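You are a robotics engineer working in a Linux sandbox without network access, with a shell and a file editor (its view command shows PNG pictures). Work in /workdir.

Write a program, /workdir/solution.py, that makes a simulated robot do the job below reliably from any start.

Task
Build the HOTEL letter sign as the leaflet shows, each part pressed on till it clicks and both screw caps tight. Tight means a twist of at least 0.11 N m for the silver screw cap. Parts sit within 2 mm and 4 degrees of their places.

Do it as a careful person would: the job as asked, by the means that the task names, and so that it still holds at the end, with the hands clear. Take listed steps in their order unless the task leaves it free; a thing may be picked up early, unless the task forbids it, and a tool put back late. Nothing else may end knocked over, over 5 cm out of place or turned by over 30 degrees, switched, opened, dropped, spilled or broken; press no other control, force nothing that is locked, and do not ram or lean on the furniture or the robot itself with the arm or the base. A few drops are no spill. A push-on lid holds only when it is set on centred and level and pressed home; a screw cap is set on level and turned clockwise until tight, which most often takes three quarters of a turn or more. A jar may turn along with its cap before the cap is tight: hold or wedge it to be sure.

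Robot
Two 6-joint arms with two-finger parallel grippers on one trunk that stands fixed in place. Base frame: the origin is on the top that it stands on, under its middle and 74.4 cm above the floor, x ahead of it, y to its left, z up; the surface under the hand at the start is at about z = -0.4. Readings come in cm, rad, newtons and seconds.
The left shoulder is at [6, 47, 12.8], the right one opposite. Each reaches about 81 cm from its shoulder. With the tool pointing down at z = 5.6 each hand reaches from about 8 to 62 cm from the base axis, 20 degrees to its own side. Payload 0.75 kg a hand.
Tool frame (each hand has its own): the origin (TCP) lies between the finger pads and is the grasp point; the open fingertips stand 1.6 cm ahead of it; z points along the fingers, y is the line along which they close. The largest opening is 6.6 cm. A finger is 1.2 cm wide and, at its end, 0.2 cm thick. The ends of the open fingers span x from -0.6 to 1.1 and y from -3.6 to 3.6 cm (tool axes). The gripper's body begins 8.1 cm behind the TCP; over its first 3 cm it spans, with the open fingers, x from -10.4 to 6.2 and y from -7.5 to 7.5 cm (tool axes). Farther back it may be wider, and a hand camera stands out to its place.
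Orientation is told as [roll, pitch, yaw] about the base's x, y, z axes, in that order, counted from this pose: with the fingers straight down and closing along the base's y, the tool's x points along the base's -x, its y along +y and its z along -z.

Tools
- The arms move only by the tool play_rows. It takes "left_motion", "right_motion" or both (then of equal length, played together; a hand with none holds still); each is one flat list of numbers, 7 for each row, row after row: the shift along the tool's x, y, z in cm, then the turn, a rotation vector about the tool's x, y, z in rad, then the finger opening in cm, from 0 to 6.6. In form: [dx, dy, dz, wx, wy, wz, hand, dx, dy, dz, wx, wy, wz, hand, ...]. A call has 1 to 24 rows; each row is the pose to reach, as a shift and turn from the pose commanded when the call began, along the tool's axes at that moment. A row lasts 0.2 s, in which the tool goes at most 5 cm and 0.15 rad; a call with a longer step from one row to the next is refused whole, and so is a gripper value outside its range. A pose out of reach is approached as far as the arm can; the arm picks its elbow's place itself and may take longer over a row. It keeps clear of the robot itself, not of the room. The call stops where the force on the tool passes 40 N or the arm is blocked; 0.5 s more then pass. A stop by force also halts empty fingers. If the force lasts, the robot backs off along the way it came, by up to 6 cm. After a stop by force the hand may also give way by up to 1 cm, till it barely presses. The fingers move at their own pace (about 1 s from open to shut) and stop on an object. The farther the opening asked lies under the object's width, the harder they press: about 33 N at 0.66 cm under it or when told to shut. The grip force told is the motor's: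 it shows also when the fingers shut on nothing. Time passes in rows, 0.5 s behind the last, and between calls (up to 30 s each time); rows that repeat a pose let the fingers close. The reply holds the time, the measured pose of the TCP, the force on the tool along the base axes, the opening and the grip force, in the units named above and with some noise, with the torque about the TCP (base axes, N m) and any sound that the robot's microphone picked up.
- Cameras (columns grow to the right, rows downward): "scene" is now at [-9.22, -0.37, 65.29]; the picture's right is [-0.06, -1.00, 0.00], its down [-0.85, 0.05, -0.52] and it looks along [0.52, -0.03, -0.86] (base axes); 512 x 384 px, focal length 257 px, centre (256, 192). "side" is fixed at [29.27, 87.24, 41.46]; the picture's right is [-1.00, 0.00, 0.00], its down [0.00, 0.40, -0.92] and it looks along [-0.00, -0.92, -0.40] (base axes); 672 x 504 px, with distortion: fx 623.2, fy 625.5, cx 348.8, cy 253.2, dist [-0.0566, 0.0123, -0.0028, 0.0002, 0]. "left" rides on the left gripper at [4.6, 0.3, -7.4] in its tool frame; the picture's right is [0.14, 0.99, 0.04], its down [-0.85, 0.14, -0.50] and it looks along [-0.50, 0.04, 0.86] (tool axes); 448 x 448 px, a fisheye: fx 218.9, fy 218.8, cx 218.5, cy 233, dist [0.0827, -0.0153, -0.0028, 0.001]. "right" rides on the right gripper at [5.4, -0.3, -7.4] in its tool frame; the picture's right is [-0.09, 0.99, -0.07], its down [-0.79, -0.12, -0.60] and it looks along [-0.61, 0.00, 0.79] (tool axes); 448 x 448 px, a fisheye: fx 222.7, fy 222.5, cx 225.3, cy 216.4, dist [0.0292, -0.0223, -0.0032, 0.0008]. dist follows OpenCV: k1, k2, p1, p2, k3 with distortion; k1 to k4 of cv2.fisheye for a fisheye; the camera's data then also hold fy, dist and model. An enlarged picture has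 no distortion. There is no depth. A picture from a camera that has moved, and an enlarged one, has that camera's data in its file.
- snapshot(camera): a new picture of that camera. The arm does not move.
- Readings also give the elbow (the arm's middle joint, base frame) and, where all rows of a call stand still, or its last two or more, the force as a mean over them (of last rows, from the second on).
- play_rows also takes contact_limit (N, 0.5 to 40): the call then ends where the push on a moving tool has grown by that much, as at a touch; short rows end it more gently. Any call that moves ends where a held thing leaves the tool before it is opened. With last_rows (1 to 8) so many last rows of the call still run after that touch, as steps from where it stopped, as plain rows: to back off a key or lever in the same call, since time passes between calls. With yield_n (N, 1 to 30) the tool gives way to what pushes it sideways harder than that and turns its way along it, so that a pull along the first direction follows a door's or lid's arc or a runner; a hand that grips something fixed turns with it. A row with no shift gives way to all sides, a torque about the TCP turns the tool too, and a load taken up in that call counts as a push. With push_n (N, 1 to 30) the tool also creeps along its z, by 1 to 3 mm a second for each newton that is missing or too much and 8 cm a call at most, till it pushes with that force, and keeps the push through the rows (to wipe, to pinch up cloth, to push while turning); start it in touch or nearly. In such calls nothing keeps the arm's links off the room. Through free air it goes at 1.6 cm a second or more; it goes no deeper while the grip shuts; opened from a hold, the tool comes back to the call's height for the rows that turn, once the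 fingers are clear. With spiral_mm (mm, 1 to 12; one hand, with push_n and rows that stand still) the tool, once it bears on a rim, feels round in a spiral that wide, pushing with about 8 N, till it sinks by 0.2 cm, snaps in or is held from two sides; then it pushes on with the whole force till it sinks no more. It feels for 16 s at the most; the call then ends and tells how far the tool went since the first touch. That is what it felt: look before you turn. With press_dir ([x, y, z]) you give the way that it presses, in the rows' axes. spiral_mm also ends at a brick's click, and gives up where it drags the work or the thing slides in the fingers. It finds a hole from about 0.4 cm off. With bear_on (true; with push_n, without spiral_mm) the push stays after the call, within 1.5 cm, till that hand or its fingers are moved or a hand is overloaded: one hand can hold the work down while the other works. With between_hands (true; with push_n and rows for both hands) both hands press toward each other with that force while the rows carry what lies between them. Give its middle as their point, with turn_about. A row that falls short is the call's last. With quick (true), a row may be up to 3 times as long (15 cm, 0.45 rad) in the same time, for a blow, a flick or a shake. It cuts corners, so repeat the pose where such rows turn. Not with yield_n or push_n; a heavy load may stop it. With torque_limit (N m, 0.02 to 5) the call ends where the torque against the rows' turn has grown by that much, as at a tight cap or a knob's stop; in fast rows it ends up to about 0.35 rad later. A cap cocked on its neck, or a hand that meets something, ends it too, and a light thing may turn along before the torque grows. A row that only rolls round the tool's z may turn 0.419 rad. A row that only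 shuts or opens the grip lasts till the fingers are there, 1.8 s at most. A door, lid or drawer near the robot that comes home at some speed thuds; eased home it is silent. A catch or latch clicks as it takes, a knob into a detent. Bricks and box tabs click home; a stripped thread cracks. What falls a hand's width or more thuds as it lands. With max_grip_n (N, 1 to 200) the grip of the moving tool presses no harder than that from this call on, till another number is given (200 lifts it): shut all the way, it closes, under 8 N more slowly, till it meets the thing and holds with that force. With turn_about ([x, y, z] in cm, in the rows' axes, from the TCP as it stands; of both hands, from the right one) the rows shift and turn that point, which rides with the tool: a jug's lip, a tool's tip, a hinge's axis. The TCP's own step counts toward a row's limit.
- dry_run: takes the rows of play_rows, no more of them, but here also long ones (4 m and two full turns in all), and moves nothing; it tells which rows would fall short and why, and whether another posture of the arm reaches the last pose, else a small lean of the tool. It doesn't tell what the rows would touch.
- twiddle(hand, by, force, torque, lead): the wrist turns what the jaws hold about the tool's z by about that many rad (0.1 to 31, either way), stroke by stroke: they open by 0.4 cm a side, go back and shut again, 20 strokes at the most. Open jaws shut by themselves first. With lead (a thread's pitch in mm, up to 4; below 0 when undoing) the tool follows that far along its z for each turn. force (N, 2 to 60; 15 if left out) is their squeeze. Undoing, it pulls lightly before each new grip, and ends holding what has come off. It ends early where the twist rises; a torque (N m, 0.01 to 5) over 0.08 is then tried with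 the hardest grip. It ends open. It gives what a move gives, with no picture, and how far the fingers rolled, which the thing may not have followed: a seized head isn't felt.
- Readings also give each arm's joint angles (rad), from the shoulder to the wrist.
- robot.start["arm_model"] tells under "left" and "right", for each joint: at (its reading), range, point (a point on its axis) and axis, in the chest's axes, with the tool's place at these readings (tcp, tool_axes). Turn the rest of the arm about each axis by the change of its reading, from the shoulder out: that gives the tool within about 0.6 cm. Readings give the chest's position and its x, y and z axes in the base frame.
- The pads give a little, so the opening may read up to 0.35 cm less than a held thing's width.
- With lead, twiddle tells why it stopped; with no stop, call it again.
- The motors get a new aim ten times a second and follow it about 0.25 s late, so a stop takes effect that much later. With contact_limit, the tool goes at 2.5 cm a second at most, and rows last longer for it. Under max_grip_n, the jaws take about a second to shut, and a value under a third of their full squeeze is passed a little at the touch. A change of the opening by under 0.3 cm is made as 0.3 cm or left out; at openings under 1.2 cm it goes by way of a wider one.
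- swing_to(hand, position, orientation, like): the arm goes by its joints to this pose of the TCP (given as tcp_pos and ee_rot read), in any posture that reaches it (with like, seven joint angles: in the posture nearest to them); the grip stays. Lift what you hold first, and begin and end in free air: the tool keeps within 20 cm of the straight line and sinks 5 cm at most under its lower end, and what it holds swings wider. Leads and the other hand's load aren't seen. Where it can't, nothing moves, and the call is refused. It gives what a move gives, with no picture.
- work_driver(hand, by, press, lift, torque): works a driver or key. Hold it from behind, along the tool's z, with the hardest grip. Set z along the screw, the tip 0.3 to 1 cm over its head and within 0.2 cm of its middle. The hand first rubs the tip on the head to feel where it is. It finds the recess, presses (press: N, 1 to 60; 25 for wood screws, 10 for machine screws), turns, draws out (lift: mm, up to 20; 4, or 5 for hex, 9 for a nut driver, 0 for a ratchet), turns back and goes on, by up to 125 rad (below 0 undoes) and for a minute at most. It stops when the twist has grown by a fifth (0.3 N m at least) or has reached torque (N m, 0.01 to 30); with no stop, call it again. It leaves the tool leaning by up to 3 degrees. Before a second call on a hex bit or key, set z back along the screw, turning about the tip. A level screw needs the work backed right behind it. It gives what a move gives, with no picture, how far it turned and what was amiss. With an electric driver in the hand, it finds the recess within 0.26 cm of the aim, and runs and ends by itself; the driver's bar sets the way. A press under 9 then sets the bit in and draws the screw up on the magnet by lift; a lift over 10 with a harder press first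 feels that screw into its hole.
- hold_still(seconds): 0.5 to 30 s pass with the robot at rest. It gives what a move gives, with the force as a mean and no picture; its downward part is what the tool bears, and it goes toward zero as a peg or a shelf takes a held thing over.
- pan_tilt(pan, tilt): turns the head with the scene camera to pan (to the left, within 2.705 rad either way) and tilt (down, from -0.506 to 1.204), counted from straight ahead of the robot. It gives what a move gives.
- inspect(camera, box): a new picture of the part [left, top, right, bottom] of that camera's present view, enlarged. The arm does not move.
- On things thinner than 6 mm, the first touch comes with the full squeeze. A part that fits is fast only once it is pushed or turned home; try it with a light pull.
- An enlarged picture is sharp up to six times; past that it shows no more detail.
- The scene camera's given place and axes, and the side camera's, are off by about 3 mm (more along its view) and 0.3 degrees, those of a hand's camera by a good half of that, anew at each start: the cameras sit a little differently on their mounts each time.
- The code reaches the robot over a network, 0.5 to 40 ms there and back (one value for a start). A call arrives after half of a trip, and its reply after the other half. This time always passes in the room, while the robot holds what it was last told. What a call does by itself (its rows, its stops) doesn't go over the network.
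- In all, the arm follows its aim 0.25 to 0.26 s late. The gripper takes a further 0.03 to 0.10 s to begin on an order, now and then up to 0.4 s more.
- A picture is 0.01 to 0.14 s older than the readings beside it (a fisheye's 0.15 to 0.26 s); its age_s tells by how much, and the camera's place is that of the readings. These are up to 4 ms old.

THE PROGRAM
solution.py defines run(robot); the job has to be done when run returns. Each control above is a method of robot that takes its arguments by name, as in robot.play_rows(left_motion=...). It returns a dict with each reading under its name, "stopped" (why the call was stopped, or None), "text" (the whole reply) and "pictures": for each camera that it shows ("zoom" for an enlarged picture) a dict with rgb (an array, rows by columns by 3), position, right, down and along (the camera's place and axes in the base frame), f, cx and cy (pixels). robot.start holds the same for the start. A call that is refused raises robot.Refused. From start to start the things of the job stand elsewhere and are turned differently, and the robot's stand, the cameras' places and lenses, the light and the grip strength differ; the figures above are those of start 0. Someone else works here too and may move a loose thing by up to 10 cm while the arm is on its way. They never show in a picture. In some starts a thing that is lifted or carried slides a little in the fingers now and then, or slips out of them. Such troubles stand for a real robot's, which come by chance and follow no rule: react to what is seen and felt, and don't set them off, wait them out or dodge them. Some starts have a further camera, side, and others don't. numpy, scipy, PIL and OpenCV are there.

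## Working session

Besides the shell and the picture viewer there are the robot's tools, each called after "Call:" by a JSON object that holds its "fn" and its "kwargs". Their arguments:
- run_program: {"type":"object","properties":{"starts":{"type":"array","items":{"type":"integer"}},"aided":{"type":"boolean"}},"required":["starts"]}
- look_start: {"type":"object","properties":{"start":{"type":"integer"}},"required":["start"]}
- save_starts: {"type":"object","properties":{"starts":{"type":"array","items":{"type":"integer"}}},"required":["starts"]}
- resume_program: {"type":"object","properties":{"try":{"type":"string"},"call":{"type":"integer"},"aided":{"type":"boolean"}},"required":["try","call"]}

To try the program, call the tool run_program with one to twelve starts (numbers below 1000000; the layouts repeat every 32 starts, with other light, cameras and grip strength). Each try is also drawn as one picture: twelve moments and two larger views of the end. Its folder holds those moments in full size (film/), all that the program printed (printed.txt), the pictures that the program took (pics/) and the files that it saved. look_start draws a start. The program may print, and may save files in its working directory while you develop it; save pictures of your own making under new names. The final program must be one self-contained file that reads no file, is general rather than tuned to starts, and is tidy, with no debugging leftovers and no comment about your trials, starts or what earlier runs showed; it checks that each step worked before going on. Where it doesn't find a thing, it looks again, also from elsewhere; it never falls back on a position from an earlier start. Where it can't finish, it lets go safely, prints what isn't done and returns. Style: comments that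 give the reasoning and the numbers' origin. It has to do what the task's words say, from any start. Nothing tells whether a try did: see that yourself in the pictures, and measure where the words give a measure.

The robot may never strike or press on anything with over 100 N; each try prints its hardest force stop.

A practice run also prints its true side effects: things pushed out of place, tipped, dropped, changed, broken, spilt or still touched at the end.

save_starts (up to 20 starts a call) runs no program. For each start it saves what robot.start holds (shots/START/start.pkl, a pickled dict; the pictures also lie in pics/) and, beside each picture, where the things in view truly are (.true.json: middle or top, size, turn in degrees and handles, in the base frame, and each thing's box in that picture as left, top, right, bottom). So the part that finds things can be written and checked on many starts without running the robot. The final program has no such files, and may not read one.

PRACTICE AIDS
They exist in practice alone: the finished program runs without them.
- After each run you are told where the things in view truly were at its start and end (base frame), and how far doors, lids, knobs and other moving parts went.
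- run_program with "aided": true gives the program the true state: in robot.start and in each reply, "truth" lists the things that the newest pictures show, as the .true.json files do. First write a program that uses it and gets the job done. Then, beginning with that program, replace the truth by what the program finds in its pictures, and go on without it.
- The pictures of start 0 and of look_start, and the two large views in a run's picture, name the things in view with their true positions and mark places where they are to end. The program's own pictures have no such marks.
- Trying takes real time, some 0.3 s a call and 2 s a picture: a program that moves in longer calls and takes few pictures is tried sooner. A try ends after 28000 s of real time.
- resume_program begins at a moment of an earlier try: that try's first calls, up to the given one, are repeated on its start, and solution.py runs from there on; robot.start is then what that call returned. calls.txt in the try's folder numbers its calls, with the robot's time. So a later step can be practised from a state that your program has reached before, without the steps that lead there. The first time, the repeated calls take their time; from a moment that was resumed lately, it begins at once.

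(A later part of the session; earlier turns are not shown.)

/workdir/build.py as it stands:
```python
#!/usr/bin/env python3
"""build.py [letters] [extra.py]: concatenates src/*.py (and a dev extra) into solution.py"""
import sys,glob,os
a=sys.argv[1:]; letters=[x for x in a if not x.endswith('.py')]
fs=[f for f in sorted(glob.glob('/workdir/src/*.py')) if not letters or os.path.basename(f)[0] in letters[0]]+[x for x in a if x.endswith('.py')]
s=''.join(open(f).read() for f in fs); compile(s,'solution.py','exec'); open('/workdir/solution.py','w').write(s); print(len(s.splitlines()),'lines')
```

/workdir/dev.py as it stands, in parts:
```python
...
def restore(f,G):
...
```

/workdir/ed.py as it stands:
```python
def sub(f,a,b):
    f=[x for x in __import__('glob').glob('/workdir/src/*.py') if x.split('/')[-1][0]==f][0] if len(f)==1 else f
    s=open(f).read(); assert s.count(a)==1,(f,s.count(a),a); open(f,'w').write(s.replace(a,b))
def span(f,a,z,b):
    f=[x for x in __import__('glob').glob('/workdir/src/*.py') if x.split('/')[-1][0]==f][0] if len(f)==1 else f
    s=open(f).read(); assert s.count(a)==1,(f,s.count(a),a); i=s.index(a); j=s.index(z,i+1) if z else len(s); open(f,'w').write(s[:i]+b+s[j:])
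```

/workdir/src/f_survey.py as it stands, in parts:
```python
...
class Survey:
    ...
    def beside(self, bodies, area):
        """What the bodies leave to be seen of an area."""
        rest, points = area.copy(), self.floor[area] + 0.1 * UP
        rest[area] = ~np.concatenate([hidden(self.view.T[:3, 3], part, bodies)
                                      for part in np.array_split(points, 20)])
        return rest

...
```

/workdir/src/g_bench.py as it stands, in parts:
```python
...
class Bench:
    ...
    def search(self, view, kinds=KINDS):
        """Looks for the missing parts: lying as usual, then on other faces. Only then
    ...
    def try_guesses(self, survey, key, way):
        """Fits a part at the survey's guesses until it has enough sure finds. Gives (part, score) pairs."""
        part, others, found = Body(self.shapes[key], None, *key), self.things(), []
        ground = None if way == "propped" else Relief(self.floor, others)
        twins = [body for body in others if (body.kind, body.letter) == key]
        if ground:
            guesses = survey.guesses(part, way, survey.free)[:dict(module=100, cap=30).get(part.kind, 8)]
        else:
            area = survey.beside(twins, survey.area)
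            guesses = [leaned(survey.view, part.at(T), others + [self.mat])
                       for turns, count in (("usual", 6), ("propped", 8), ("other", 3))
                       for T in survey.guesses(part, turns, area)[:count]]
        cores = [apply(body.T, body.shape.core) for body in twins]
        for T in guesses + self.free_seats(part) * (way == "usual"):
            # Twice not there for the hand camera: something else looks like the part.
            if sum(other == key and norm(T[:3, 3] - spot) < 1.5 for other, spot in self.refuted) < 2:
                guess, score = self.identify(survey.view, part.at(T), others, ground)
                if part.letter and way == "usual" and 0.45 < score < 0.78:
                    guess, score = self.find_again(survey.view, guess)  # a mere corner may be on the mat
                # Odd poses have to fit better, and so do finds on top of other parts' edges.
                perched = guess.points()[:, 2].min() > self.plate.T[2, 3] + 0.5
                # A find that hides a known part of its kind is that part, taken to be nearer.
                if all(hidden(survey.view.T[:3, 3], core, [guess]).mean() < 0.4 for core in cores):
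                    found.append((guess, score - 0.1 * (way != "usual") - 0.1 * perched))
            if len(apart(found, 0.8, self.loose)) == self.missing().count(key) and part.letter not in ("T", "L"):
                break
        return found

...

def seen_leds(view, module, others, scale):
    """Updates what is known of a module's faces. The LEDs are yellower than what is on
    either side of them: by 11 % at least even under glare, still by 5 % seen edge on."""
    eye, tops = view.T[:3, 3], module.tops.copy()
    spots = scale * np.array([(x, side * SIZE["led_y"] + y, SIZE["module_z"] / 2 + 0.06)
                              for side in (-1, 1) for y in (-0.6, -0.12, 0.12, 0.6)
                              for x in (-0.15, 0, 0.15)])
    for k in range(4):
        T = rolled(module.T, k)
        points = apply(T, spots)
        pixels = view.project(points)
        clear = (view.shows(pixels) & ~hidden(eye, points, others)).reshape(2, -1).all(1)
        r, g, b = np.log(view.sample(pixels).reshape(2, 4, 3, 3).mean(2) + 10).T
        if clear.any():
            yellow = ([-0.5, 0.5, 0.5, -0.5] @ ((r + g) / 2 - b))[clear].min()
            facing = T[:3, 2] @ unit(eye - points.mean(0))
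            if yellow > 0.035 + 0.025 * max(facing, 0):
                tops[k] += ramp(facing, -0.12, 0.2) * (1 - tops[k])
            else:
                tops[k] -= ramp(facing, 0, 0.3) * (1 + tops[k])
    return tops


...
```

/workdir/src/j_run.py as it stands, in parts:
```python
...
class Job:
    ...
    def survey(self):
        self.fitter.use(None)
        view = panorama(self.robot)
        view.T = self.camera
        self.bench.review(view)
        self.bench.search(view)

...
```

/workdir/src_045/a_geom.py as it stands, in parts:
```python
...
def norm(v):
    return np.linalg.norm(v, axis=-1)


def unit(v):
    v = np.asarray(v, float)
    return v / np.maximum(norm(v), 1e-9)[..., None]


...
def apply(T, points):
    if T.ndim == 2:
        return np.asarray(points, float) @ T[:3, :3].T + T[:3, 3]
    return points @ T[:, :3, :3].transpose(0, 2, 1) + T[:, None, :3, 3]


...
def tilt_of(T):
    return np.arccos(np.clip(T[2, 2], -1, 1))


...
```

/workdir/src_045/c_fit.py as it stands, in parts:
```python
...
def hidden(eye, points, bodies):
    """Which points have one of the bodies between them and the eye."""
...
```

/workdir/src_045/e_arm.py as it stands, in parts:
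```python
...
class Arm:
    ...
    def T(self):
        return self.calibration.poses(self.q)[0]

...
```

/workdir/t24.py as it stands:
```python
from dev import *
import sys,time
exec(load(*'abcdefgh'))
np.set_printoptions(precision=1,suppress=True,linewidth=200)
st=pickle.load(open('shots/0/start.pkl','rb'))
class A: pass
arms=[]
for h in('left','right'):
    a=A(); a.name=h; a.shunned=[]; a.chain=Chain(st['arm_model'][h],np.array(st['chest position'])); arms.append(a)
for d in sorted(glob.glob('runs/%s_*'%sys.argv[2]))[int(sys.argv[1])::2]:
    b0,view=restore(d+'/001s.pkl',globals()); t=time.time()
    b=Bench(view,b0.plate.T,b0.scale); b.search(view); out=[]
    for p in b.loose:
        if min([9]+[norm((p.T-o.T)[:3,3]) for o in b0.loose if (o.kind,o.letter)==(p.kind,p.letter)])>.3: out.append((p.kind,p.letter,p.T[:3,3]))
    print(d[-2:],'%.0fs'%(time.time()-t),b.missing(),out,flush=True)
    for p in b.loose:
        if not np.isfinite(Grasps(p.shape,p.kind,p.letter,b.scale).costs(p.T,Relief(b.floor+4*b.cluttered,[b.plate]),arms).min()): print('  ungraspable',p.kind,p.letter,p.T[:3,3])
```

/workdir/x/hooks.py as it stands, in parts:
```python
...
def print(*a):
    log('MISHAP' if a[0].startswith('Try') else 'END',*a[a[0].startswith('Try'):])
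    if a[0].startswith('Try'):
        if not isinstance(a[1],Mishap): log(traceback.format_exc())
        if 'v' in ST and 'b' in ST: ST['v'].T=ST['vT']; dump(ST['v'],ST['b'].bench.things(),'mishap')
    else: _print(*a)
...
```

View /workdir/v/a.png

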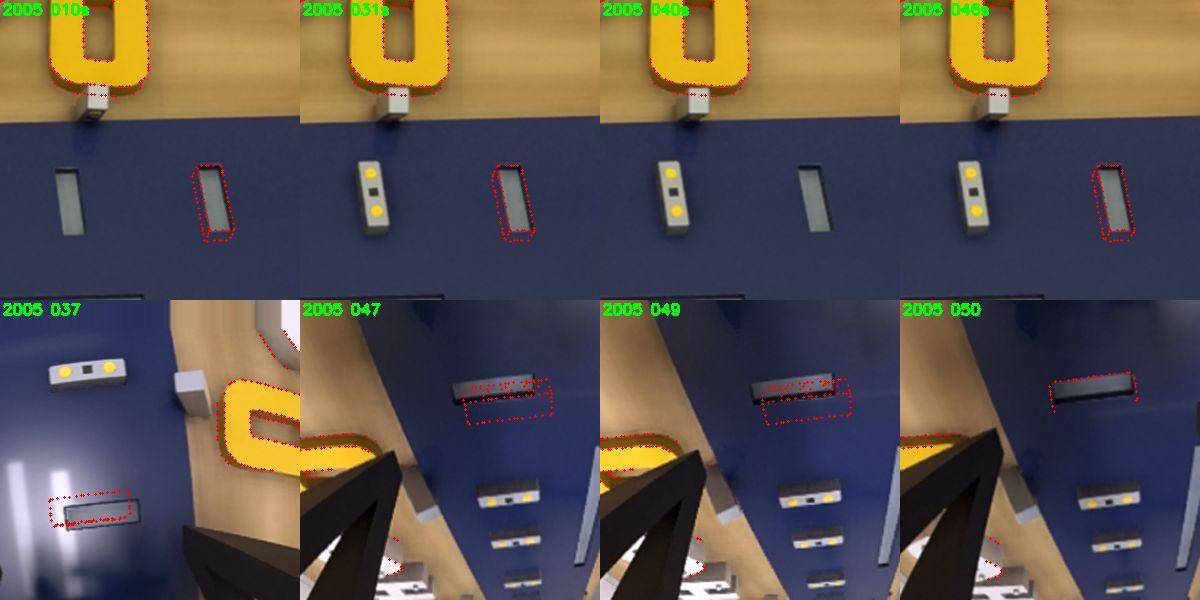

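```bash
cd /workdir && export OMP_NUM_THREADS=1 OPENBLAS_NUM_THREADS=1; cat t29.py; cat > t72.py <<'E'
# t72 RUN n kind letter x,y,z: what the search makes of a missing part
from t29 import *
import t29,sys,time
d,n,kind,letter=sys.argv[1:5]; letter=letter.strip('-'); c=np.array(sys.argv[5].split(','),float); key=(kind,letter)
b,v=dev.restore('runs/%s/%s.pkl'%(d,n),vars(t29))
if len(sys.argv)>6:
    e=np.array(sys.argv[6].split(','),float); b.loose=[p for p in b.loose if (p.kind,p.letter)!=key or norm(p.T[:3,3]-e)>3]
else: b.loose=[p for p in b.loose if (p.kind,p.letter)!=key]
k=len(b.loose)
b.missing=lambda b=b:[key]*(len(b.loose)==k)
tg=b.try_guesses
def f(s,key,way):
    r=tg(s,key,way)
    print(way,[(np.round(p.T[:3,3],1).tolist(),round(float(sc),2)) for p,sc in sorted(r,key=lambda p:-p[1])[:4]],'| near',[(np.round(p.T[:3,3]-c,1).tolist(),int(np.degrees(tilt_of(p.T))),round(float(sc),2)) for p,sc in sorted(r,key=lambda p:-p[1]) if norm(p.T[:3,3]-c)<2.5][:4])
    return r
b.try_guesses=f
b.search(v,[kind]); print([(p.T[:3,3]) for p in b.loose[k:]])
E
python3 t72.py 055_start2005 046s module - 32.2,-14.2,2.4 & python3 t72.py 055_start2005 047 module - 32.2,-14.2,2.4 > o1; wait; cat o1; ./seg 055_start2026 1280 1720 | cut -c1-170 | grep -vE "lower|push|settle" | head -90
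```

```text
from dev import *
import dev,types
exec(load(*'abcdefgh'))
np.set_printoptions(precision=2,suppress=True,linewidth=200)
def mkarms(start=0):
    s=pickle.load(open('shots/%d/start.pkl'%start,'rb'))
    return [types.SimpleNamespace(name=n,shunned=[],chain=Chain(s['arm_model'][n],np.array(s['chest position']))) for n in('left','right')]
arms=mkarms()
if __name__=='__main__':
  b,v=dev.restore('runs/025_start55/131s.pkl',globals())
  for p in b.loose:
    print(p.kind,p.T)
    G=Grasps(p.shape,p.kind,p.letter,b.scale); rel=b.relief(p); tools=p.T@G.poses
    st=arms[0].chain.strain(tools); lean=np.degrees(np.arccos(-tools[:,2,2])); ok=np.isfinite(st)&(lean<69)
    e=rel.headroom(apply(p.T,G.ends),.125); r=rel.headroom(apply(p.T,G.rest),1.25)
    print(len(st),ok.sum(),(ok&(e>.2)).sum(),(ok&(r>.8)).sum(),((e>.2)&(r>.8)).sum())
    m=(e>.2)&(r>.8); print(np.c_[lean,arms[0].chain.angles(tools)][m][::8][:12]); print(arms[0].chain.limits.T)
usual [([26.8, -19.8, 2.1], 0.74), ([26.8, -19.8, 2.1], 0.74), ([26.8, -19.8, 2.1], 0.74), ([27.1, -20.2, 1.7], 0.66)] | near []
other [([12.1, -13.0, 2.5], 0.13), ([24.7, -12.0, 4.0], 0.1), ([52.8, 16.0, 1.6], 0.1), ([53.7, 16.1, 1.6], 0.06)] | near []
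[array([ 26.81, -19.77,   2.09])]
usual [([27.4, -20.0, 1.8], 0.6), ([27.4, -20.0, 1.8], 0.6), ([27.4, -20.0, 1.8], 0.55), ([27.4, -20.0, 1.8], 0.55)] | near [([0.7, 1.6, -1.4], 90, 0.3)]
other [([36.5, -5.9, 2.4], 0.14), ([13.2, -17.8, 1.5], 0.1), ([36.7, -6.3, 2.6], 0.08), ([17.0, -19.5, 1.6], 0.05)] | near [([-0.4, -0.5, 1.0], 89, -0.08), ([1.6, 0.2, 0.8], 85, -0.1)]
propped [([14.9, -18.1, 1.4], 0.58), ([13.8, -18.5, 2.1], 0.36), ([16.6, -20.1, 2.6], 0.3), ([15.5, -18.9, 1.9], 0.29)] | near []
[]
1282 HEARD snap None [1.2 .3 20.4]
1284 MOVE face E right [34.49 -35.49 .97] -> [28.46 -13 3.96] seat lean 0 0 w 4.65 cost .4 wall 1839
1288 #133 look .90/729 [-.12 .06 .04] part .95 [-.02 -.05 -.01 -0 0 -0] 
1296 #134 look .93/550 [-.03 -.04 .01] took True .96 w 4.52 miss [.05 0 .04]
1299 DROP face E [33.09 -30.37 7.36]
1299 MISHAP dropped
1304 #135 SURVEY missing [] scale .930 [27.32 -5.72 1.45]
1304 TRUTH yellow letter e face [32.4 -30.7 1.6] [5.2 7.4 .9] found (array([.58 .28 -.1]) 12)
1304 MOVE face E right [32.98 -30.42 1.5] -> [28.46 -12.99 3.96] seat lean 12 0 w 4.65 cost .5 wall 1874
1312 #136 look .86/725 [-.03 .04 0] part .92 [-.01 -.08 -0 -.02 -.02 -0] 
1320 #137 look .80/518 [.07 -.02 .01] took True .95 w 4.52 miss [-.01 -.14 -.13]
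1325 #138 look .96/864 [-.01 -.04 -.02] hold .96 [-.04 -.01 .08 -.01 -0 -0] w 4.52
1328 #139 look .96/868 [.01 -.01 .01] hold .99 [.02 -0 -.03 -0 .01 -0] w 4.52
1345 #140 look .90/1108 [-.03 -.04 -.03] STANDS .96 [.01 .01 .14 -0 -0 -0]
1351 HEARD snap None [2.1 -.2 18.7]
1354 MOVE face L right [38.9 -22.51 .96] -> [28.34 -20.28 3.96] seat lean 0 0 w 1.77 cost 1.5 wall 1932
1358 #141 look .94/771 [-.01 -.04 -.1] part .88 [.03 -.11 -.01 -0 0 0] 
1365 #142 look .88/489 [-.02 -.02 -.05] took True .94 w 1.64 miss [-.08 -.04 -.13]
1368 DROP face L [30.75 -20.82 8.21]
1368 MISHAP dropped
1374 #143 SURVEY missing [] scale .930 [27.34 -5.72 1.45]
1374 TRUTH yellow letter l face [31.9 -15.7 3.6] [5.2 7.4 .9] found (array([-3.86 2.88 1.3]) 0)
1374 MOVE face L right [28.04 -12.82 4.9] -> [28.36 -20.27 3.96] seat lean 0 0 w 1.77 cost 1.5 wall 1965
1385 #144 look .91/1411 [-.04 -.02 -.03] part .65 [.17 -.21 -0 0 0 .01] 
1392 #145 look .86/1227 [0 -.01 0] took None .56 w .00 miss [-.03 -.05 .05]
1392 MISHAP the fingers didn't get the part
1399 #146 SURVEY missing [] scale .930 [27.34 -5.72 1.45]
1399 MOVE face L right [28.04 -12.81 4.9] -> [28.36 -20.27 3.96] seat lean 0 0 w 1.77 cost 1.6 wall 1985
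1407 #147 look .88/1229 [.06 0 -.02] part .72 [.46 -.2 -.92 0 -0 .01] 
1407 #147 look .88/1229 [.06 0 -.02] took False .56/0.90 w 6.59 miss [-.47 -.02 5.74]
1407 MOVE face O right [22.36 -38.47 .96] -> [28.74 1.54 3.96] seat lean 0 0 w 5.21 cost 2.0 wall 1991
1415 #148 look .91/340 [-.11 -.05 -.02] part .95 [-.04 -.04 .01 0 0 -0] 
1422 #149 look .93/262 [-.04 -0 -.01] took True .97 w 5.11 miss [-.09 -.01 -.1]
1427 DROP face O [27.66 .54 8.01]
1427 MISHAP dropped
1434 #150 SURVEY missing [] scale .930 [27.34 -5.72 1.45]
1434 TRUTH yellow letter o face [26.1 -2.5 3.5] [5.2 7.4 .9] found (array([.71 .16 -.22]) 33)
1434 MOVE face L right [28.04 -12.81 4.89] -> [28.36 -20.27 3.96] seat lean 0 0 w 1.77 cost 1.6 wall 2026
1445 #151 look .88/1093 [.05 -.03 -.02] part .70 [.46 -.21 -.91 -.01 -.03 0] 
1445 #151 look .88/1093 [.05 -.03 -.02] took False .56/0.88 w 6.59 miss [-.29 -.02 5.47]
1445 MOVE face O right [26.81 -2.34 3.28] -> [28.74 1.54 3.96] seat lean 33 0 w 1.77 cost 2.6 wall 2032
1449 #152 look .91/1051 [.01 .05 -.05] part .99 [-.03 .02 -.12 -.03 -.01 -0] 
1462 #153 look .90/841 [-.02 .04 -.03] took True .95 w 1.64 miss [-.14 -.03 .11]
1464 #154 look .95/1045 [-0 .09 -.02] hold .98 [-.02 -.01 .02 .02 .01 -0] w 1.64
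1470 #155 look .96/1064 [-.01 -0 -.02] hold .95 [-0 -.01 -.03 -0 0 -0] w 1.64
1485 #156 look .93/1121 [.03 .09 -.04] STANDS .97 [.02 .04 .15 .01 -.01 0]
1491 HEARD snap None [.7 -2.8 18.2]
1494 MOVE face L right [28.5 -13.03 3.98] -> [28.36 -20.27 3.96] seat lean 2 0 w 5.21 cost 3.0 wall 2084
1497 #157 look .94/1265 [-.01 .01 .02] part .74 [.02 .02 -.07 0 .02 0] 
1507 #158 look .91/1181 [-.04 .01 -.07] took True .99 w 5.15 miss [-.07 .03 -.04]
1508 HEARD pop None [-.3 1 .8]
1508 MISHAP a fitted part has come loose
1524 #159 SURVEY missing [] scale .930 [27.33 -5.77 1.45]
1530 #160 look .87/519 [.02 -.05 .02] STANDS .94 [-.01 0 .01 -.01 .01 0]
1543 #161 look .85/477 [-0 .01 -0] STANDS .98 [-.01 -.01 .03 0 .01 0]
1554 #162 look .84/470 [-.02 -.01 -.01] STANDS .97 [-.01 -.01 .04 0 .01 -0]
1554 #163 look .85/474 [-0 -0 -0] STANDS .97 [-.01 -.01 .03 0 .01 -0]
1554 MOVE face L right [40.93 -20.49 .96] -> [28.33 -20.31 3.96] seat lean 0 0 w 1.77 cost 1.5 wall 2168
1558 #164 look .78/671 [-.01 -.03 -.04] part .84 [.03 -.13 -0 0 0 -0] 
1569 #165 look .73/465 [.05 -.07 -.03] took None .88 w .00 miss [.59 -.25 .59]
1569 MISHAP the fingers didn't get the part
1576 #166 SURVEY missing [] scale .930 [27.34 -5.72 1.45]
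1576 MOVE face L right [41.07 -20.09 .95] -> [28.34 -20.27 3.96] seat lean 0 0 w 1.58 cost 2.4 wall 2203
1583 #167 look .78/815 [-.07 -.04 -.12] part .76 [.08 -.14 .02 -0 -0 -.01] 
1592 #168 look .79/616 [.02 -.04 -.02] took True .82 w 1.48 miss [.05 -.01 -.03]
1594 #169 look .91/421 [0 .04 .07] hold .78/0.78 [-.05 -0 .1 -0 .02 -0] w 1.48
1597 #170 look .84/381 [.01 -.02 -.03] hold .77/0.76 [-.04 .01 -.04 .01 -.08 -0] w 1.48
1611 #171 look .88/421 [.04 .01 -.01] hold .79/0.83 [-.01 -0 -.06 .01 .09 .01] w 1.48
1626 #172 look .82/370 [-.02 -.01 .03] hold .84/0.83 [.05 -.01 -.1 0 .08 0] w 1.48
1638 #173 look .84/376 [-.03 -.03 -.01] hold .86 [.04 -0 -.1 .02 .04 .01] w 1.48
1651 #174 look .83/593 [-.03 -.03 -0] STANDS .79 [-.16 -.04 .24 .01 -.08 -.04]
1651 MISHAP the part isn't in its seat
1658 #175 SURVEY missing [] scale .930 [27.37 -5.7 1.45]
1664 #176 look .82/587 [.06 -.01 -.01] STANDS .78 [-.14 -.04 .26 .01 -.08 -.04]
1664 MISHAP the part isn't in its seat
1671 #177 SURVEY missing [] scale .930 [27.37 -5.69 1.44]
1671 MISHAP the part has to come out again
1671 #178 SURVEY missing [] scale .930 [27.37 -5.7 1.44]
1671 MOVE face L right [28.53 -20.08 4.04] -> [28.39 -20.24 3.95] seat lean 2 0 w 1.77 cost 1.5 wall 2345
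1679 #179 look .80/1178 [-.08 .05 .03] part .86 [-.22 .04 .17 .03 .01 -.02] 
1708 #182 look .78/1062 [-.06 0 -.02] took None .83 w 3.90 miss [-.08 .11 .68]
1708 MISHAP the fingers don't get round the part
1715 #183 SURVEY missing [] scale .930 [27.47 -5.68 1.44]
1715 MOVE face L right [28.45 -19.85 4.11] -> [28.52 -20.22 3.95] seat lean 8 0 w 1.77 cost 1.6 wall 2409
```

```bash
cd /workdir && export OMP_NUM_THREADS=1 OPENBLAS_NUM_THREADS=1; cat src/c_fit.py; sed -i 's/^k=len(b.loose)/k=len(b.loose)\nimport os\nif os.environ.get("REF"): b.refuted=[(key,np.array(x.split(","),float)) for x in os.environ["REF"].split()]*2/' t72.py; REF="26.9,-19.9,2" python3 t72.py 055_start2005 046s module - 32.2,-14.2,2.4; grep -E "SURVEY|MOVE|MISHAP" runs/055_start2005/log.txt | sed -n '/ 571 /,$p' | cut -c1-120
```

```text
# --------------------------------------------------------------------------
# Fitting shapes to the edges in pictures
# --------------------------------------------------------------------------

def hidden(eye, points, bodies):
    """Which points have one of the bodies between them and the eye."""
    out = np.zeros(len(points), bool)
    # The rays end 0.5 mm early, so that a face doesn't hide its own edge.
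    ways = unit(points - eye)
    rays = points - eye - 0.05 * ways
    for body in bodies:
        near = np.flatnonzero(norm(np.cross(ways, body.T[:3, 3] - eye)) < body.shape.radius)
        if len(near):
            out[near] |= body.entry(eye, rays[near]) < 1
    return out


def visible_edges(view, bodies, others=(), spacing=3.0):
    """Points and tangents of the bodies' edges that the view can show."""
    eye, points, tangents = view.T[:3, 3], [], []
    for body in bodies:
        shape, R = body.shape, body.T[:3, :3]
        p, t, normals = body.points(), shape.tangents @ R.T, shape.normals @ R.T
        sight = unit(eye - p)
        front = np.einsum("nfi,ni->nf", normals, sight) > 0
        outline, crease = front[:, 0] != front[:, 1], front.all(1)
        keep = np.select([shape.kinds == OUTER, shape.kinds == SMOOTH],
                         [outline | crease, outline], crease)
        pixels = view.project(p)
        along = view.project(p + t) - pixels
        # Thin the points to the spacing (golden-ratio steps spread them evenly).
        keep &= np.arange(len(p)) * 0.618034 % 1 < norm(along) / spacing
        keep &= view.shows(pixels)
        # The two edges of a face that looks 1 to 3 px wide blur into one
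        # between them, so neither is used.
        across = (view.project(p[:, None] + 0.1 * shape.spans @ R.T) - pixels[:, None]) * 10
        width = abs(np.einsum("nfi,ni->nf", across, unit(along)[:, ::-1] * [1, -1]))
        keep &= ~(front & (width > 1) & (width < 3)).any(1) | (shape.kinds >= SMOOTH)
        keep[keep] = ~hidden(eye, p[keep], list(bodies) + list(others))
        if shape.bevel:
            corner = normals.sum(1) * (shape.kinds == OUTER)[:, None]
            side = unit(np.cross(t, sight))
            side *= np.sign((side * corner).sum(1))[:, None]
            p = p + shape.bevel * (np.where(outline[:, None], side, unit(corner)) - corner)
        points.append(p[keep])
        tangents.append(unit(t[keep]))
    return np.vstack(points), np.vstack(tangents)


def in_picture(view, points, tangents):
    pixels = view.project(points)
    return pixels, unit(view.project(points + 0.01 * tangents) - pixels)


def edge_rates(view, T, points, tangents):
    """As in_picture, and how fast each edge moves sideways as T shifts and turns."""
    pixels, along = in_picture(view, points, tangents)
    shifts = (view.project(points[:, None] + 0.01 * np.eye(3)) - pixels[:, None]) * 100
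    rate = np.einsum("nki,ni->nk", shifts, along[:, ::-1] * [1, -1])
    return pixels, along, np.c_[rate, np.cross(points - T[:3, 3], rate)]


def nearest_edges(view, pixels, along, reach):
    """For each point, the offset (px) to the likeliest edge across it, and its strength."""
    across = along[:, ::-1] * [1, -1]
    offsets = np.arange(-reach - 2, reach + 2.1, 0.5)
    spots = (pixels[:, None, None] + offsets[:, None, None] * across[:, None, None]
             + np.array([-1.5, 0, 1.5])[:, None] * along[:, None, None])
    profile = view.sample(spots).mean(2)
    slope = norm(profile[:, 4:] + profile[:, 3:-1] - profile[:, 1:-3] - profile[:, :-4]) / 3
    before, here, after = slope[:, :-2], slope[:, 1:-1], slope[:, 2:]
    place = offsets[3:-3] + 0.25 * (before - after) / np.minimum(before + after - 2 * here, -1e-6)
    # Edges count by their contrast, so that shade doesn't weaken them.
    contrast = here / (profile.mean((1, 2))[:, None] + 30)
    strength = contrast ** 2 / (contrast ** 2 + 0.06 ** 2) * (here >= before) * (here > after)
    best = (strength * contrast ** 0.3 * np.exp(-(place / reach) ** 2)).argmax(1)
    rows = np.arange(len(best))
    return np.clip(place[rows, best], -reach - 1, reach + 1), strength[rows, best]


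class Fit:
    """A pose, its inverse covariance, and how well edges (by their directions) agree with it:
    the number of points that do, their share, and their share in the worst direction."""

    def __init__(self, T, information, along, agreement):
        self.T, self.information, self.count = T, information, agreement.sum()
        self.score = self.count / max(len(agreement), 1)
        weights = (along @ np.transpose(circle(0, 0, 1))) ** 4
        self.worst = ((agreement @ weights + 0.2) / (weights.sum(0) + 0.2)).min()


def refine(view, points, tangents, T, prior, stiffness, reaches=(5, 4, 3, 2, 2, 2)):
    """Moves the pose T until its edges, given in its own frame, lie on those in the picture.
    The stiffness is the inverse covariance of gap(prior, T)."""
    if not len(points):
        return Fit(prior, np.zeros((6, 6)), np.zeros((0, 2)), np.zeros(0))
    for reach in reaches:
        pixels, along, rate = edge_rates(view, T, apply(T, points), tangents @ T[:3, :3].T)
        offset, strength = nearest_edges(view, pixels, along, reach)
        strength = strength * view.shows(pixels)
        # A point is taken as good to 1 px: neighbours share most of their error.
        weighted = rate.T * strength / (1 + (offset / (0.55 * reach)) ** 2) ** 2
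        T = moved(T, np.linalg.solve(weighted @ rate + stiffness, weighted @ offset + stiffness @ gap(T, prior)))
    return Fit(T, weighted @ rate, along, np.minimum(1, 1.5 * strength) * np.exp(-(offset / 1.3) ** 4))


def doubled(along):
    x, y = along[..., 0], along[..., 1]
    return np.stack([x * x - y * y, 2 * x * y], -1)


def spread(shift, turn, axes=np.eye(3)):
    """A pose's covariance from standard deviations (one number, or one for each axis)."""
    root = np.kron(np.eye(2), axes[:3, :3]) * np.r_[np.broadcast_to(shift, 3), np.broadcast_to(turn, 3)]
    return root @ root.T


def match(view, T, points, tangents, covariance, tries=4):
    """Like refine, but first combs through all poses that the covariance allows."""
    prior, starts = T, [T]
    some = np.linspace(0, len(points) - 1, min(len(points), 120)).astype(int)
    arms, t = points[some] @ T[:3, :3].T, tangents[some] @ T[:3, :3].T
    if len(some) >= 6:
        # Find the six independent ways to be off, and how many pixels each makes.
        root = np.linalg.cholesky(covariance)
        rate = edge_rates(view, T, arms + T[:3, 3], t)[2] @ root
        _, pixels, ways = np.linalg.svd(rate / np.sqrt(len(some)), full_matrices=False)
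        # Cover 2.5 standard deviations either way at about 2 px.
        count, random = int(np.prod(np.maximum(1, 2.5 * pixels))), np.random.default_rng(0)
        if count > 3:
            draws = random.uniform(-2.5, 2.5, (2 * min(count, 12000), 6)) * (pixels > 0.4)
            # Where those would be too many, it closes in on the best, to so many pixels.
            for width in (0, 5, 3, 2) if count > 12000 else (0,):
                if width:
                    draws = np.repeat(draws[np.argsort(scores)[-50:]], 120, 0)
                    draws += random.normal(0, np.minimum(0.7, 0.5 * width / pixels), draws.shape)
                steps = draws @ ways @ root.T
                scores = np.concatenate([agreements(view, T[:3, 3], arms, t, chunk)
                                         for chunk in np.array_split(steps, len(steps) // 1000 + 1)])
            for _ in range(tries):
                best = scores.argmax()
                if scores[best] > 0:
                    starts.append(moved(T, steps[best]))
                scores[norm((draws - draws[best]) * pixels) < 2.5] = -1
    stiffness = np.linalg.inv(covariance)
    fits = [refine(view, points, tangents, start, prior, stiffness) for start in starts]
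    return max(fits, key=lambda f: f.count - gap(prior, f.T) @ stiffness @ gap(prior, f.T) / 2)


def agreements(view, origin, arms, tangents, steps):
    """How well edges lie along the picture's after each of many small steps."""
    turns = steps[:, None, 3:]
    swing = np.cross(turns, arms)
    points = origin + steps[:, None, :3] + arms + swing + np.cross(turns, swing) / 2
    pixels, along = in_picture(view, points, tangents + np.cross(turns, tangents))
    return (view.sample(pixels, view.field) * doubled(along)).sum(2).mean(1)


def own_edges(view, body, others):
    """A body's visible edges in its own frame."""
    points, tangents = visible_edges(view, [body], others)
    return apply(inv(body.T), points), tangents @ body.T[:3, :3]


def fit_body(view, body, others, covariance):
    """Fits a body's pose; a second pass takes the edges that show from where it then is."""
    T = match(view, body.T, *own_edges(view, body, others), covariance).T
    return refine(view, *own_edges(view, body.at(T), others), T, body.T, np.linalg.inv(covariance), (3, 2, 2))
usual [([54.1, 16.4, 0.2], 0.42), ([43.0, -43.8, 1.2], 0.35), ([43.0, -43.6, 1.6], 0.34), ([14.8, 36.4, 0.2], 0.27)] | near []
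other [([12.1, -13.0, 2.5], 0.13), ([24.7, -12.0, 4.0], 0.1), ([52.8, 16.0, 1.6], 0.1), ([53.7, 16.1, 1.6], 0.06)] | near []
propped [([33.0, -14.6, 2.5], 0.74), ([60.2, 15.8, 1.3], 0.57), ([41.2, -45.4, 1.3], 0.51), ([10.9, -18.3, 1.8], 0.35)] | near [([0.8, -0.4, 0.1], 49, 0.74)]
[array([ 32.97, -14.55,   2.51])]
 571 #51 SURVEY missing [('module', '')] scale 0.952 [25.7  -7.09  1.5 ]
 571 #52 SURVEY missing [] scale 0.952 [25.7  -7.09  1.5 ]
 571 MOVE module  right [ 32.97 -14.54   2.52] -> [ 27.43 -20.13   1.71] seat lean 50 0 w 1.14 cost 1.8 wall 1018
 636 MISHAP the part isn't where it was
 645 #54 SURVEY missing [] scale 0.952 [25.7  -7.09  1.5 ]
 645 MOVE face E right [ 46.56 -46.04   0.62] -> [ 10.82 -24.18   0.12] stage lean 8 0 w 4.76 cost 0.9 wall 1086
 692 MOVE module  right [ 45.53 -47.53   0.48] -> [ 32.   -33.31   1.5 ] stage lean 22 40 w 3.81 cost 4.7 wall 1125
 698 MISHAP the part isn't where it was
 704 #59 SURVEY missing [] scale 0.952 [25.7  -7.09  1.5 ]
 704 MOVE module  right [  5.94 -36.2    0.64] -> [29.71 -3.73  2.08] stage lean 39 10 w 3.81 cost 8.9 wall 1173
 734 MISHAP the part isn't where it was
 741 #61 SURVEY missing [('module', '')] scale 0.952 [25.7  -7.09  1.5 ]
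 741 #62 SURVEY missing [('module', '')] scale 0.952 [25.7  -7.09  1.5 ]
 803 #64 SURVEY missing [] scale 0.952 [25.7  -7.09  1.5 ]
 803 MOVE module  left [35.65 19.99  3.14] -> [23.16  1.54  2.55] stage lean 40 30 w 3.81 cost 4.3 wall 1436
 820 MOVE module  left [35.05 19.19  3.21] -> [25.42  5.26  2.55] stage lean 12 40 w 3.81 cost 4.3 wall 1449
 824 MOVE module  left [35.64 19.23  3.13] -> [25.42  5.26  2.55] stage lean 40 30 w 3.81 cost 5.6 wall 1456
 831 MOVE module  left [36.52 19.33  3.52] -> [31.77 24.66  1.02] stage lean 36 20 w 3.81 cost 8.9 wall 1465
 839 MISHAP the part isn't where it was
 846 #69 SURVEY missing [('module', '')] scale 0.952 [25.7  -7.1   1.51]
 846 #70 SURVEY missing [('module', '')] scale 0.952 [25.7  -7.09  1.5 ]
 907 #72 SURVEY missing [('module', '')] scale 0.952 [25.7  -7.09  1.5 ]
 926 #74 SURVEY missing [] scale 0.952 [25.7  -7.09  1.5 ]
 926 MOVE module  left [27.79  7.06  2.1 ] -> [27.45 34.34  0.22] stage lean 0 0 w 1.28 cost 6.8 wall 1685
 933 MISHAP the part isn't where it was
 940 #76 SURVEY missing [] scale 0.952 [25.7  -7.09  1.51]
 940 MOVE module  right [ 32.75 -14.55   2.49] -> [ 27.43 -20.13   1.71] seat lean 56 0 w 1.14 cost 3.3 wall 1758
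```

```bash
cd /workdir && export OMP_NUM_THREADS=1 OPENBLAS_NUM_THREADS=1; cat > e1.py <<'E'
from ed import *
sub('g','''        twins = [body for body in others if (body.kind, body.letter) == key]
        if ground:''','''        if ground:''')
sub('g','''            area = survey.beside(twins, survey.area)
''','''            area = survey.beside([body for body in others if (body.kind, body.letter) == key], survey.area)
''')
sub('g','''        cores = [apply(body.T, body.shape.core) for body in twins]
''','')
sub('g','''                # A find that hides a known part of its kind is that part, taken to be nearer.
                if all(hidden(survey.view.T[:3, 3], core, [guess]).mean() < 0.4 for core in cores):
''','''                if not is_double(survey.view, guess, others):
''')
sub('g','''def seen_leds(''','''def is_double(view, part, others):
    """Whether a find is a known part taken to be nearer, or a piece of one, as an L is of an E."""
    eye, core = view.T[:3, 3], apply(part.T, part.shape.core)
    beyond = core + 8 * unit(core - eye)
    return any(hidden(eye, beyond, [other]).mean() > (0.4 if other.letter == part.letter else 0.9)
               for other in others if other.kind == part.kind)


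def seen_leds(''')
E
python3 e1.py; python3 t72.py 055_start2026 143s face L 32.2,-15.6,3.5 & python3 t72.py 055_start2026 159s face L 34.2,-14.3,1.8 > o1; wait; cat o1; ./pk 055_start2026 32,-16,3,9 143s 146s 159s 166s && echo ok
```

```text
usual [([28.7, -4.0, 4.9], 0.28), ([31.6, -15.1, 4.8], 0.1), ([29.4, -13.4, 5.4], 0.08), ([28.1, -9.3, 4.9], 0.08)] | near [([-0.6, 0.5, 1.3], 35, 0.1)]
other [([24.8, -5.4, 8.1], 0.17), ([27.6, -11.9, 8.1], 0.02), ([29.0, -14.1, 7.0], 0.01), ([25.9, -7.0, 4.2], -0.1)] | near []
propped [([32.5, -15.4, 3.4], 0.88), ([29.1, -13.7, 6.4], 0.65), ([28.2, -12.0, 8.2], 0.48), ([28.1, -4.1, 6.6], 0.25)] | near [([0.3, 0.2, -0.1], 44, 0.88)]
[array([ 32.53, -15.43,   3.43])]
usual [([40.9, -20.5, 1.0], 0.93), ([41.0, -20.5, 0.9], 0.92), ([39.5, -17.4, 0.9], 0.39), ([42.4, -20.9, 1.2], 0.28)] | near []
[array([ 40.88, -20.48,   1.01])]
ok
```

View /workdir/v/a.png

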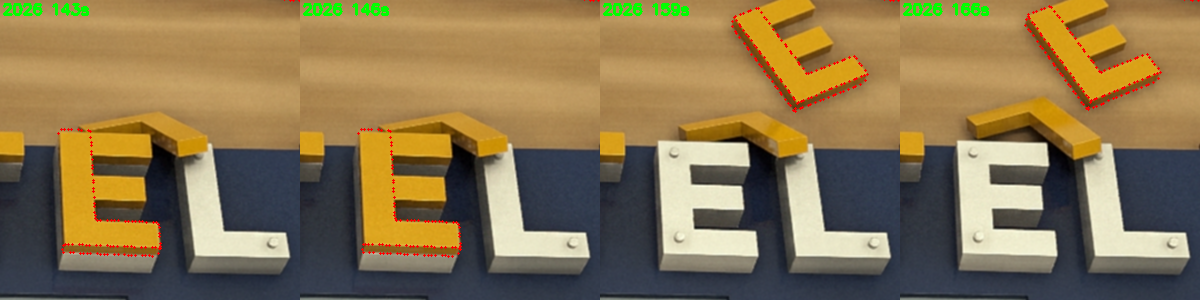

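```bash
cd /workdir && export OMP_NUM_THREADS=1 OPENBLAS_NUM_THREADS=1; (python3 t69.py 0 050 055 > o1; python3 t24.py 0 045 >> o1) & (python3 t69.py 1 050 055 > o2; python3 t24.py 1 045 >> o2); wait; cat o1 o2 | cut -c1-200
```

```text
Still running in the background as job /tmp/bash_jobs.1000/85e5e901f100 (pid 22878).Traceback (most recent call last):
  File "/workdir/t24.py", line 11, in <module>
    b0,view=restore(d+'/001s.pkl',globals()); t=time.time()
            ~~~~~~~^^^^^^^^^^^^^^^^^^^^^^^^^
  File "/workdir/dev.py", line 37, in restore
    v,T,k,grey,cl,(L,S)=pickle.load(open(f,'rb')); w=G['View'].__new__(G['View']); vars(w).update(v); w.rgb=np.float32(w.rgb)
                                    ~~~~^^^^^^^^
FileNotFoundError: [Errno 2] No such file or directory: 'runs/045_start169/001s.pkl'
```

```bash
cd /workdir && cat /tmp/bash_jobs.1000/85e5e901f100/stdout; ./build.py x/hooks.py
```

```text
start169 25 ('module', '') [38.22  3.43  1.15] 24s [(array([ -8.69, -10.03,   0.94]), 89)]
start169 35 ('module', '') [38.22  3.43  1.15] 2s [(array([-2.84,  0.72,  1.  ]), 0)]
start2019 108 ('face', 'E') [33.1  -5.07  3.49] 38s [(array([0.05, 0.2 , 0.58]), 51)]
start2005 31 ('module', '') [11.18 -4.08  0.14] 33s []
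start2022 135 ('face', 'H') [19.03 -0.26  1.19] 34s []
start2024 66 ('block', 'T') [37.09 31.62  4.98] 4s [(array([ 0.06,  0.57, -0.2 ]), 0)]
start2024 90 ('face', 'H') [40.99 17.22  1.48] 2s [(array([-0.3 ,  0.  ,  0.55]), 0)]
start2052 102 ('face', 'T') [33.47 -7.6   4.05] 5s [(array([ 1.56, -0.23, -2.07]), 0)]
start176 121 ('face', 'O') [34.84 -0.04  3.75] 23s [(array([ 0.66, -0.08, -0.84]), 53)]
59 of 68 438 s
66 33s [] []
68 38s [] []
70 33s [] []
72 32s [] []
74 38s [] []
76 34s [] []
start2030 73 ('block', 'E') [ 36.07 -19.17   3.27] 2s [(array([ 0.44, -0.19, -0.84]), 7)]
start2005 10 ('module', '') [ 29.68 -16.97   2.24] 27s [(array([-2.97,  9.78, -0.48]), 147)]
start2021 10 ('module', '') [29.43 26.    1.63] 2s [(array([-0.4 , -0.54,  0.87]), 18)]
start2021 20 ('module', '') [40.33 10.8   3.23] 38s []
start2026 194 ('face', 'H') [18.72  7.51  0.52] 9s [(array([ 10.2 , -27.37,   4.39]), 44)]
62 of 67 473 s
67 30s [] []
2479 lines
```

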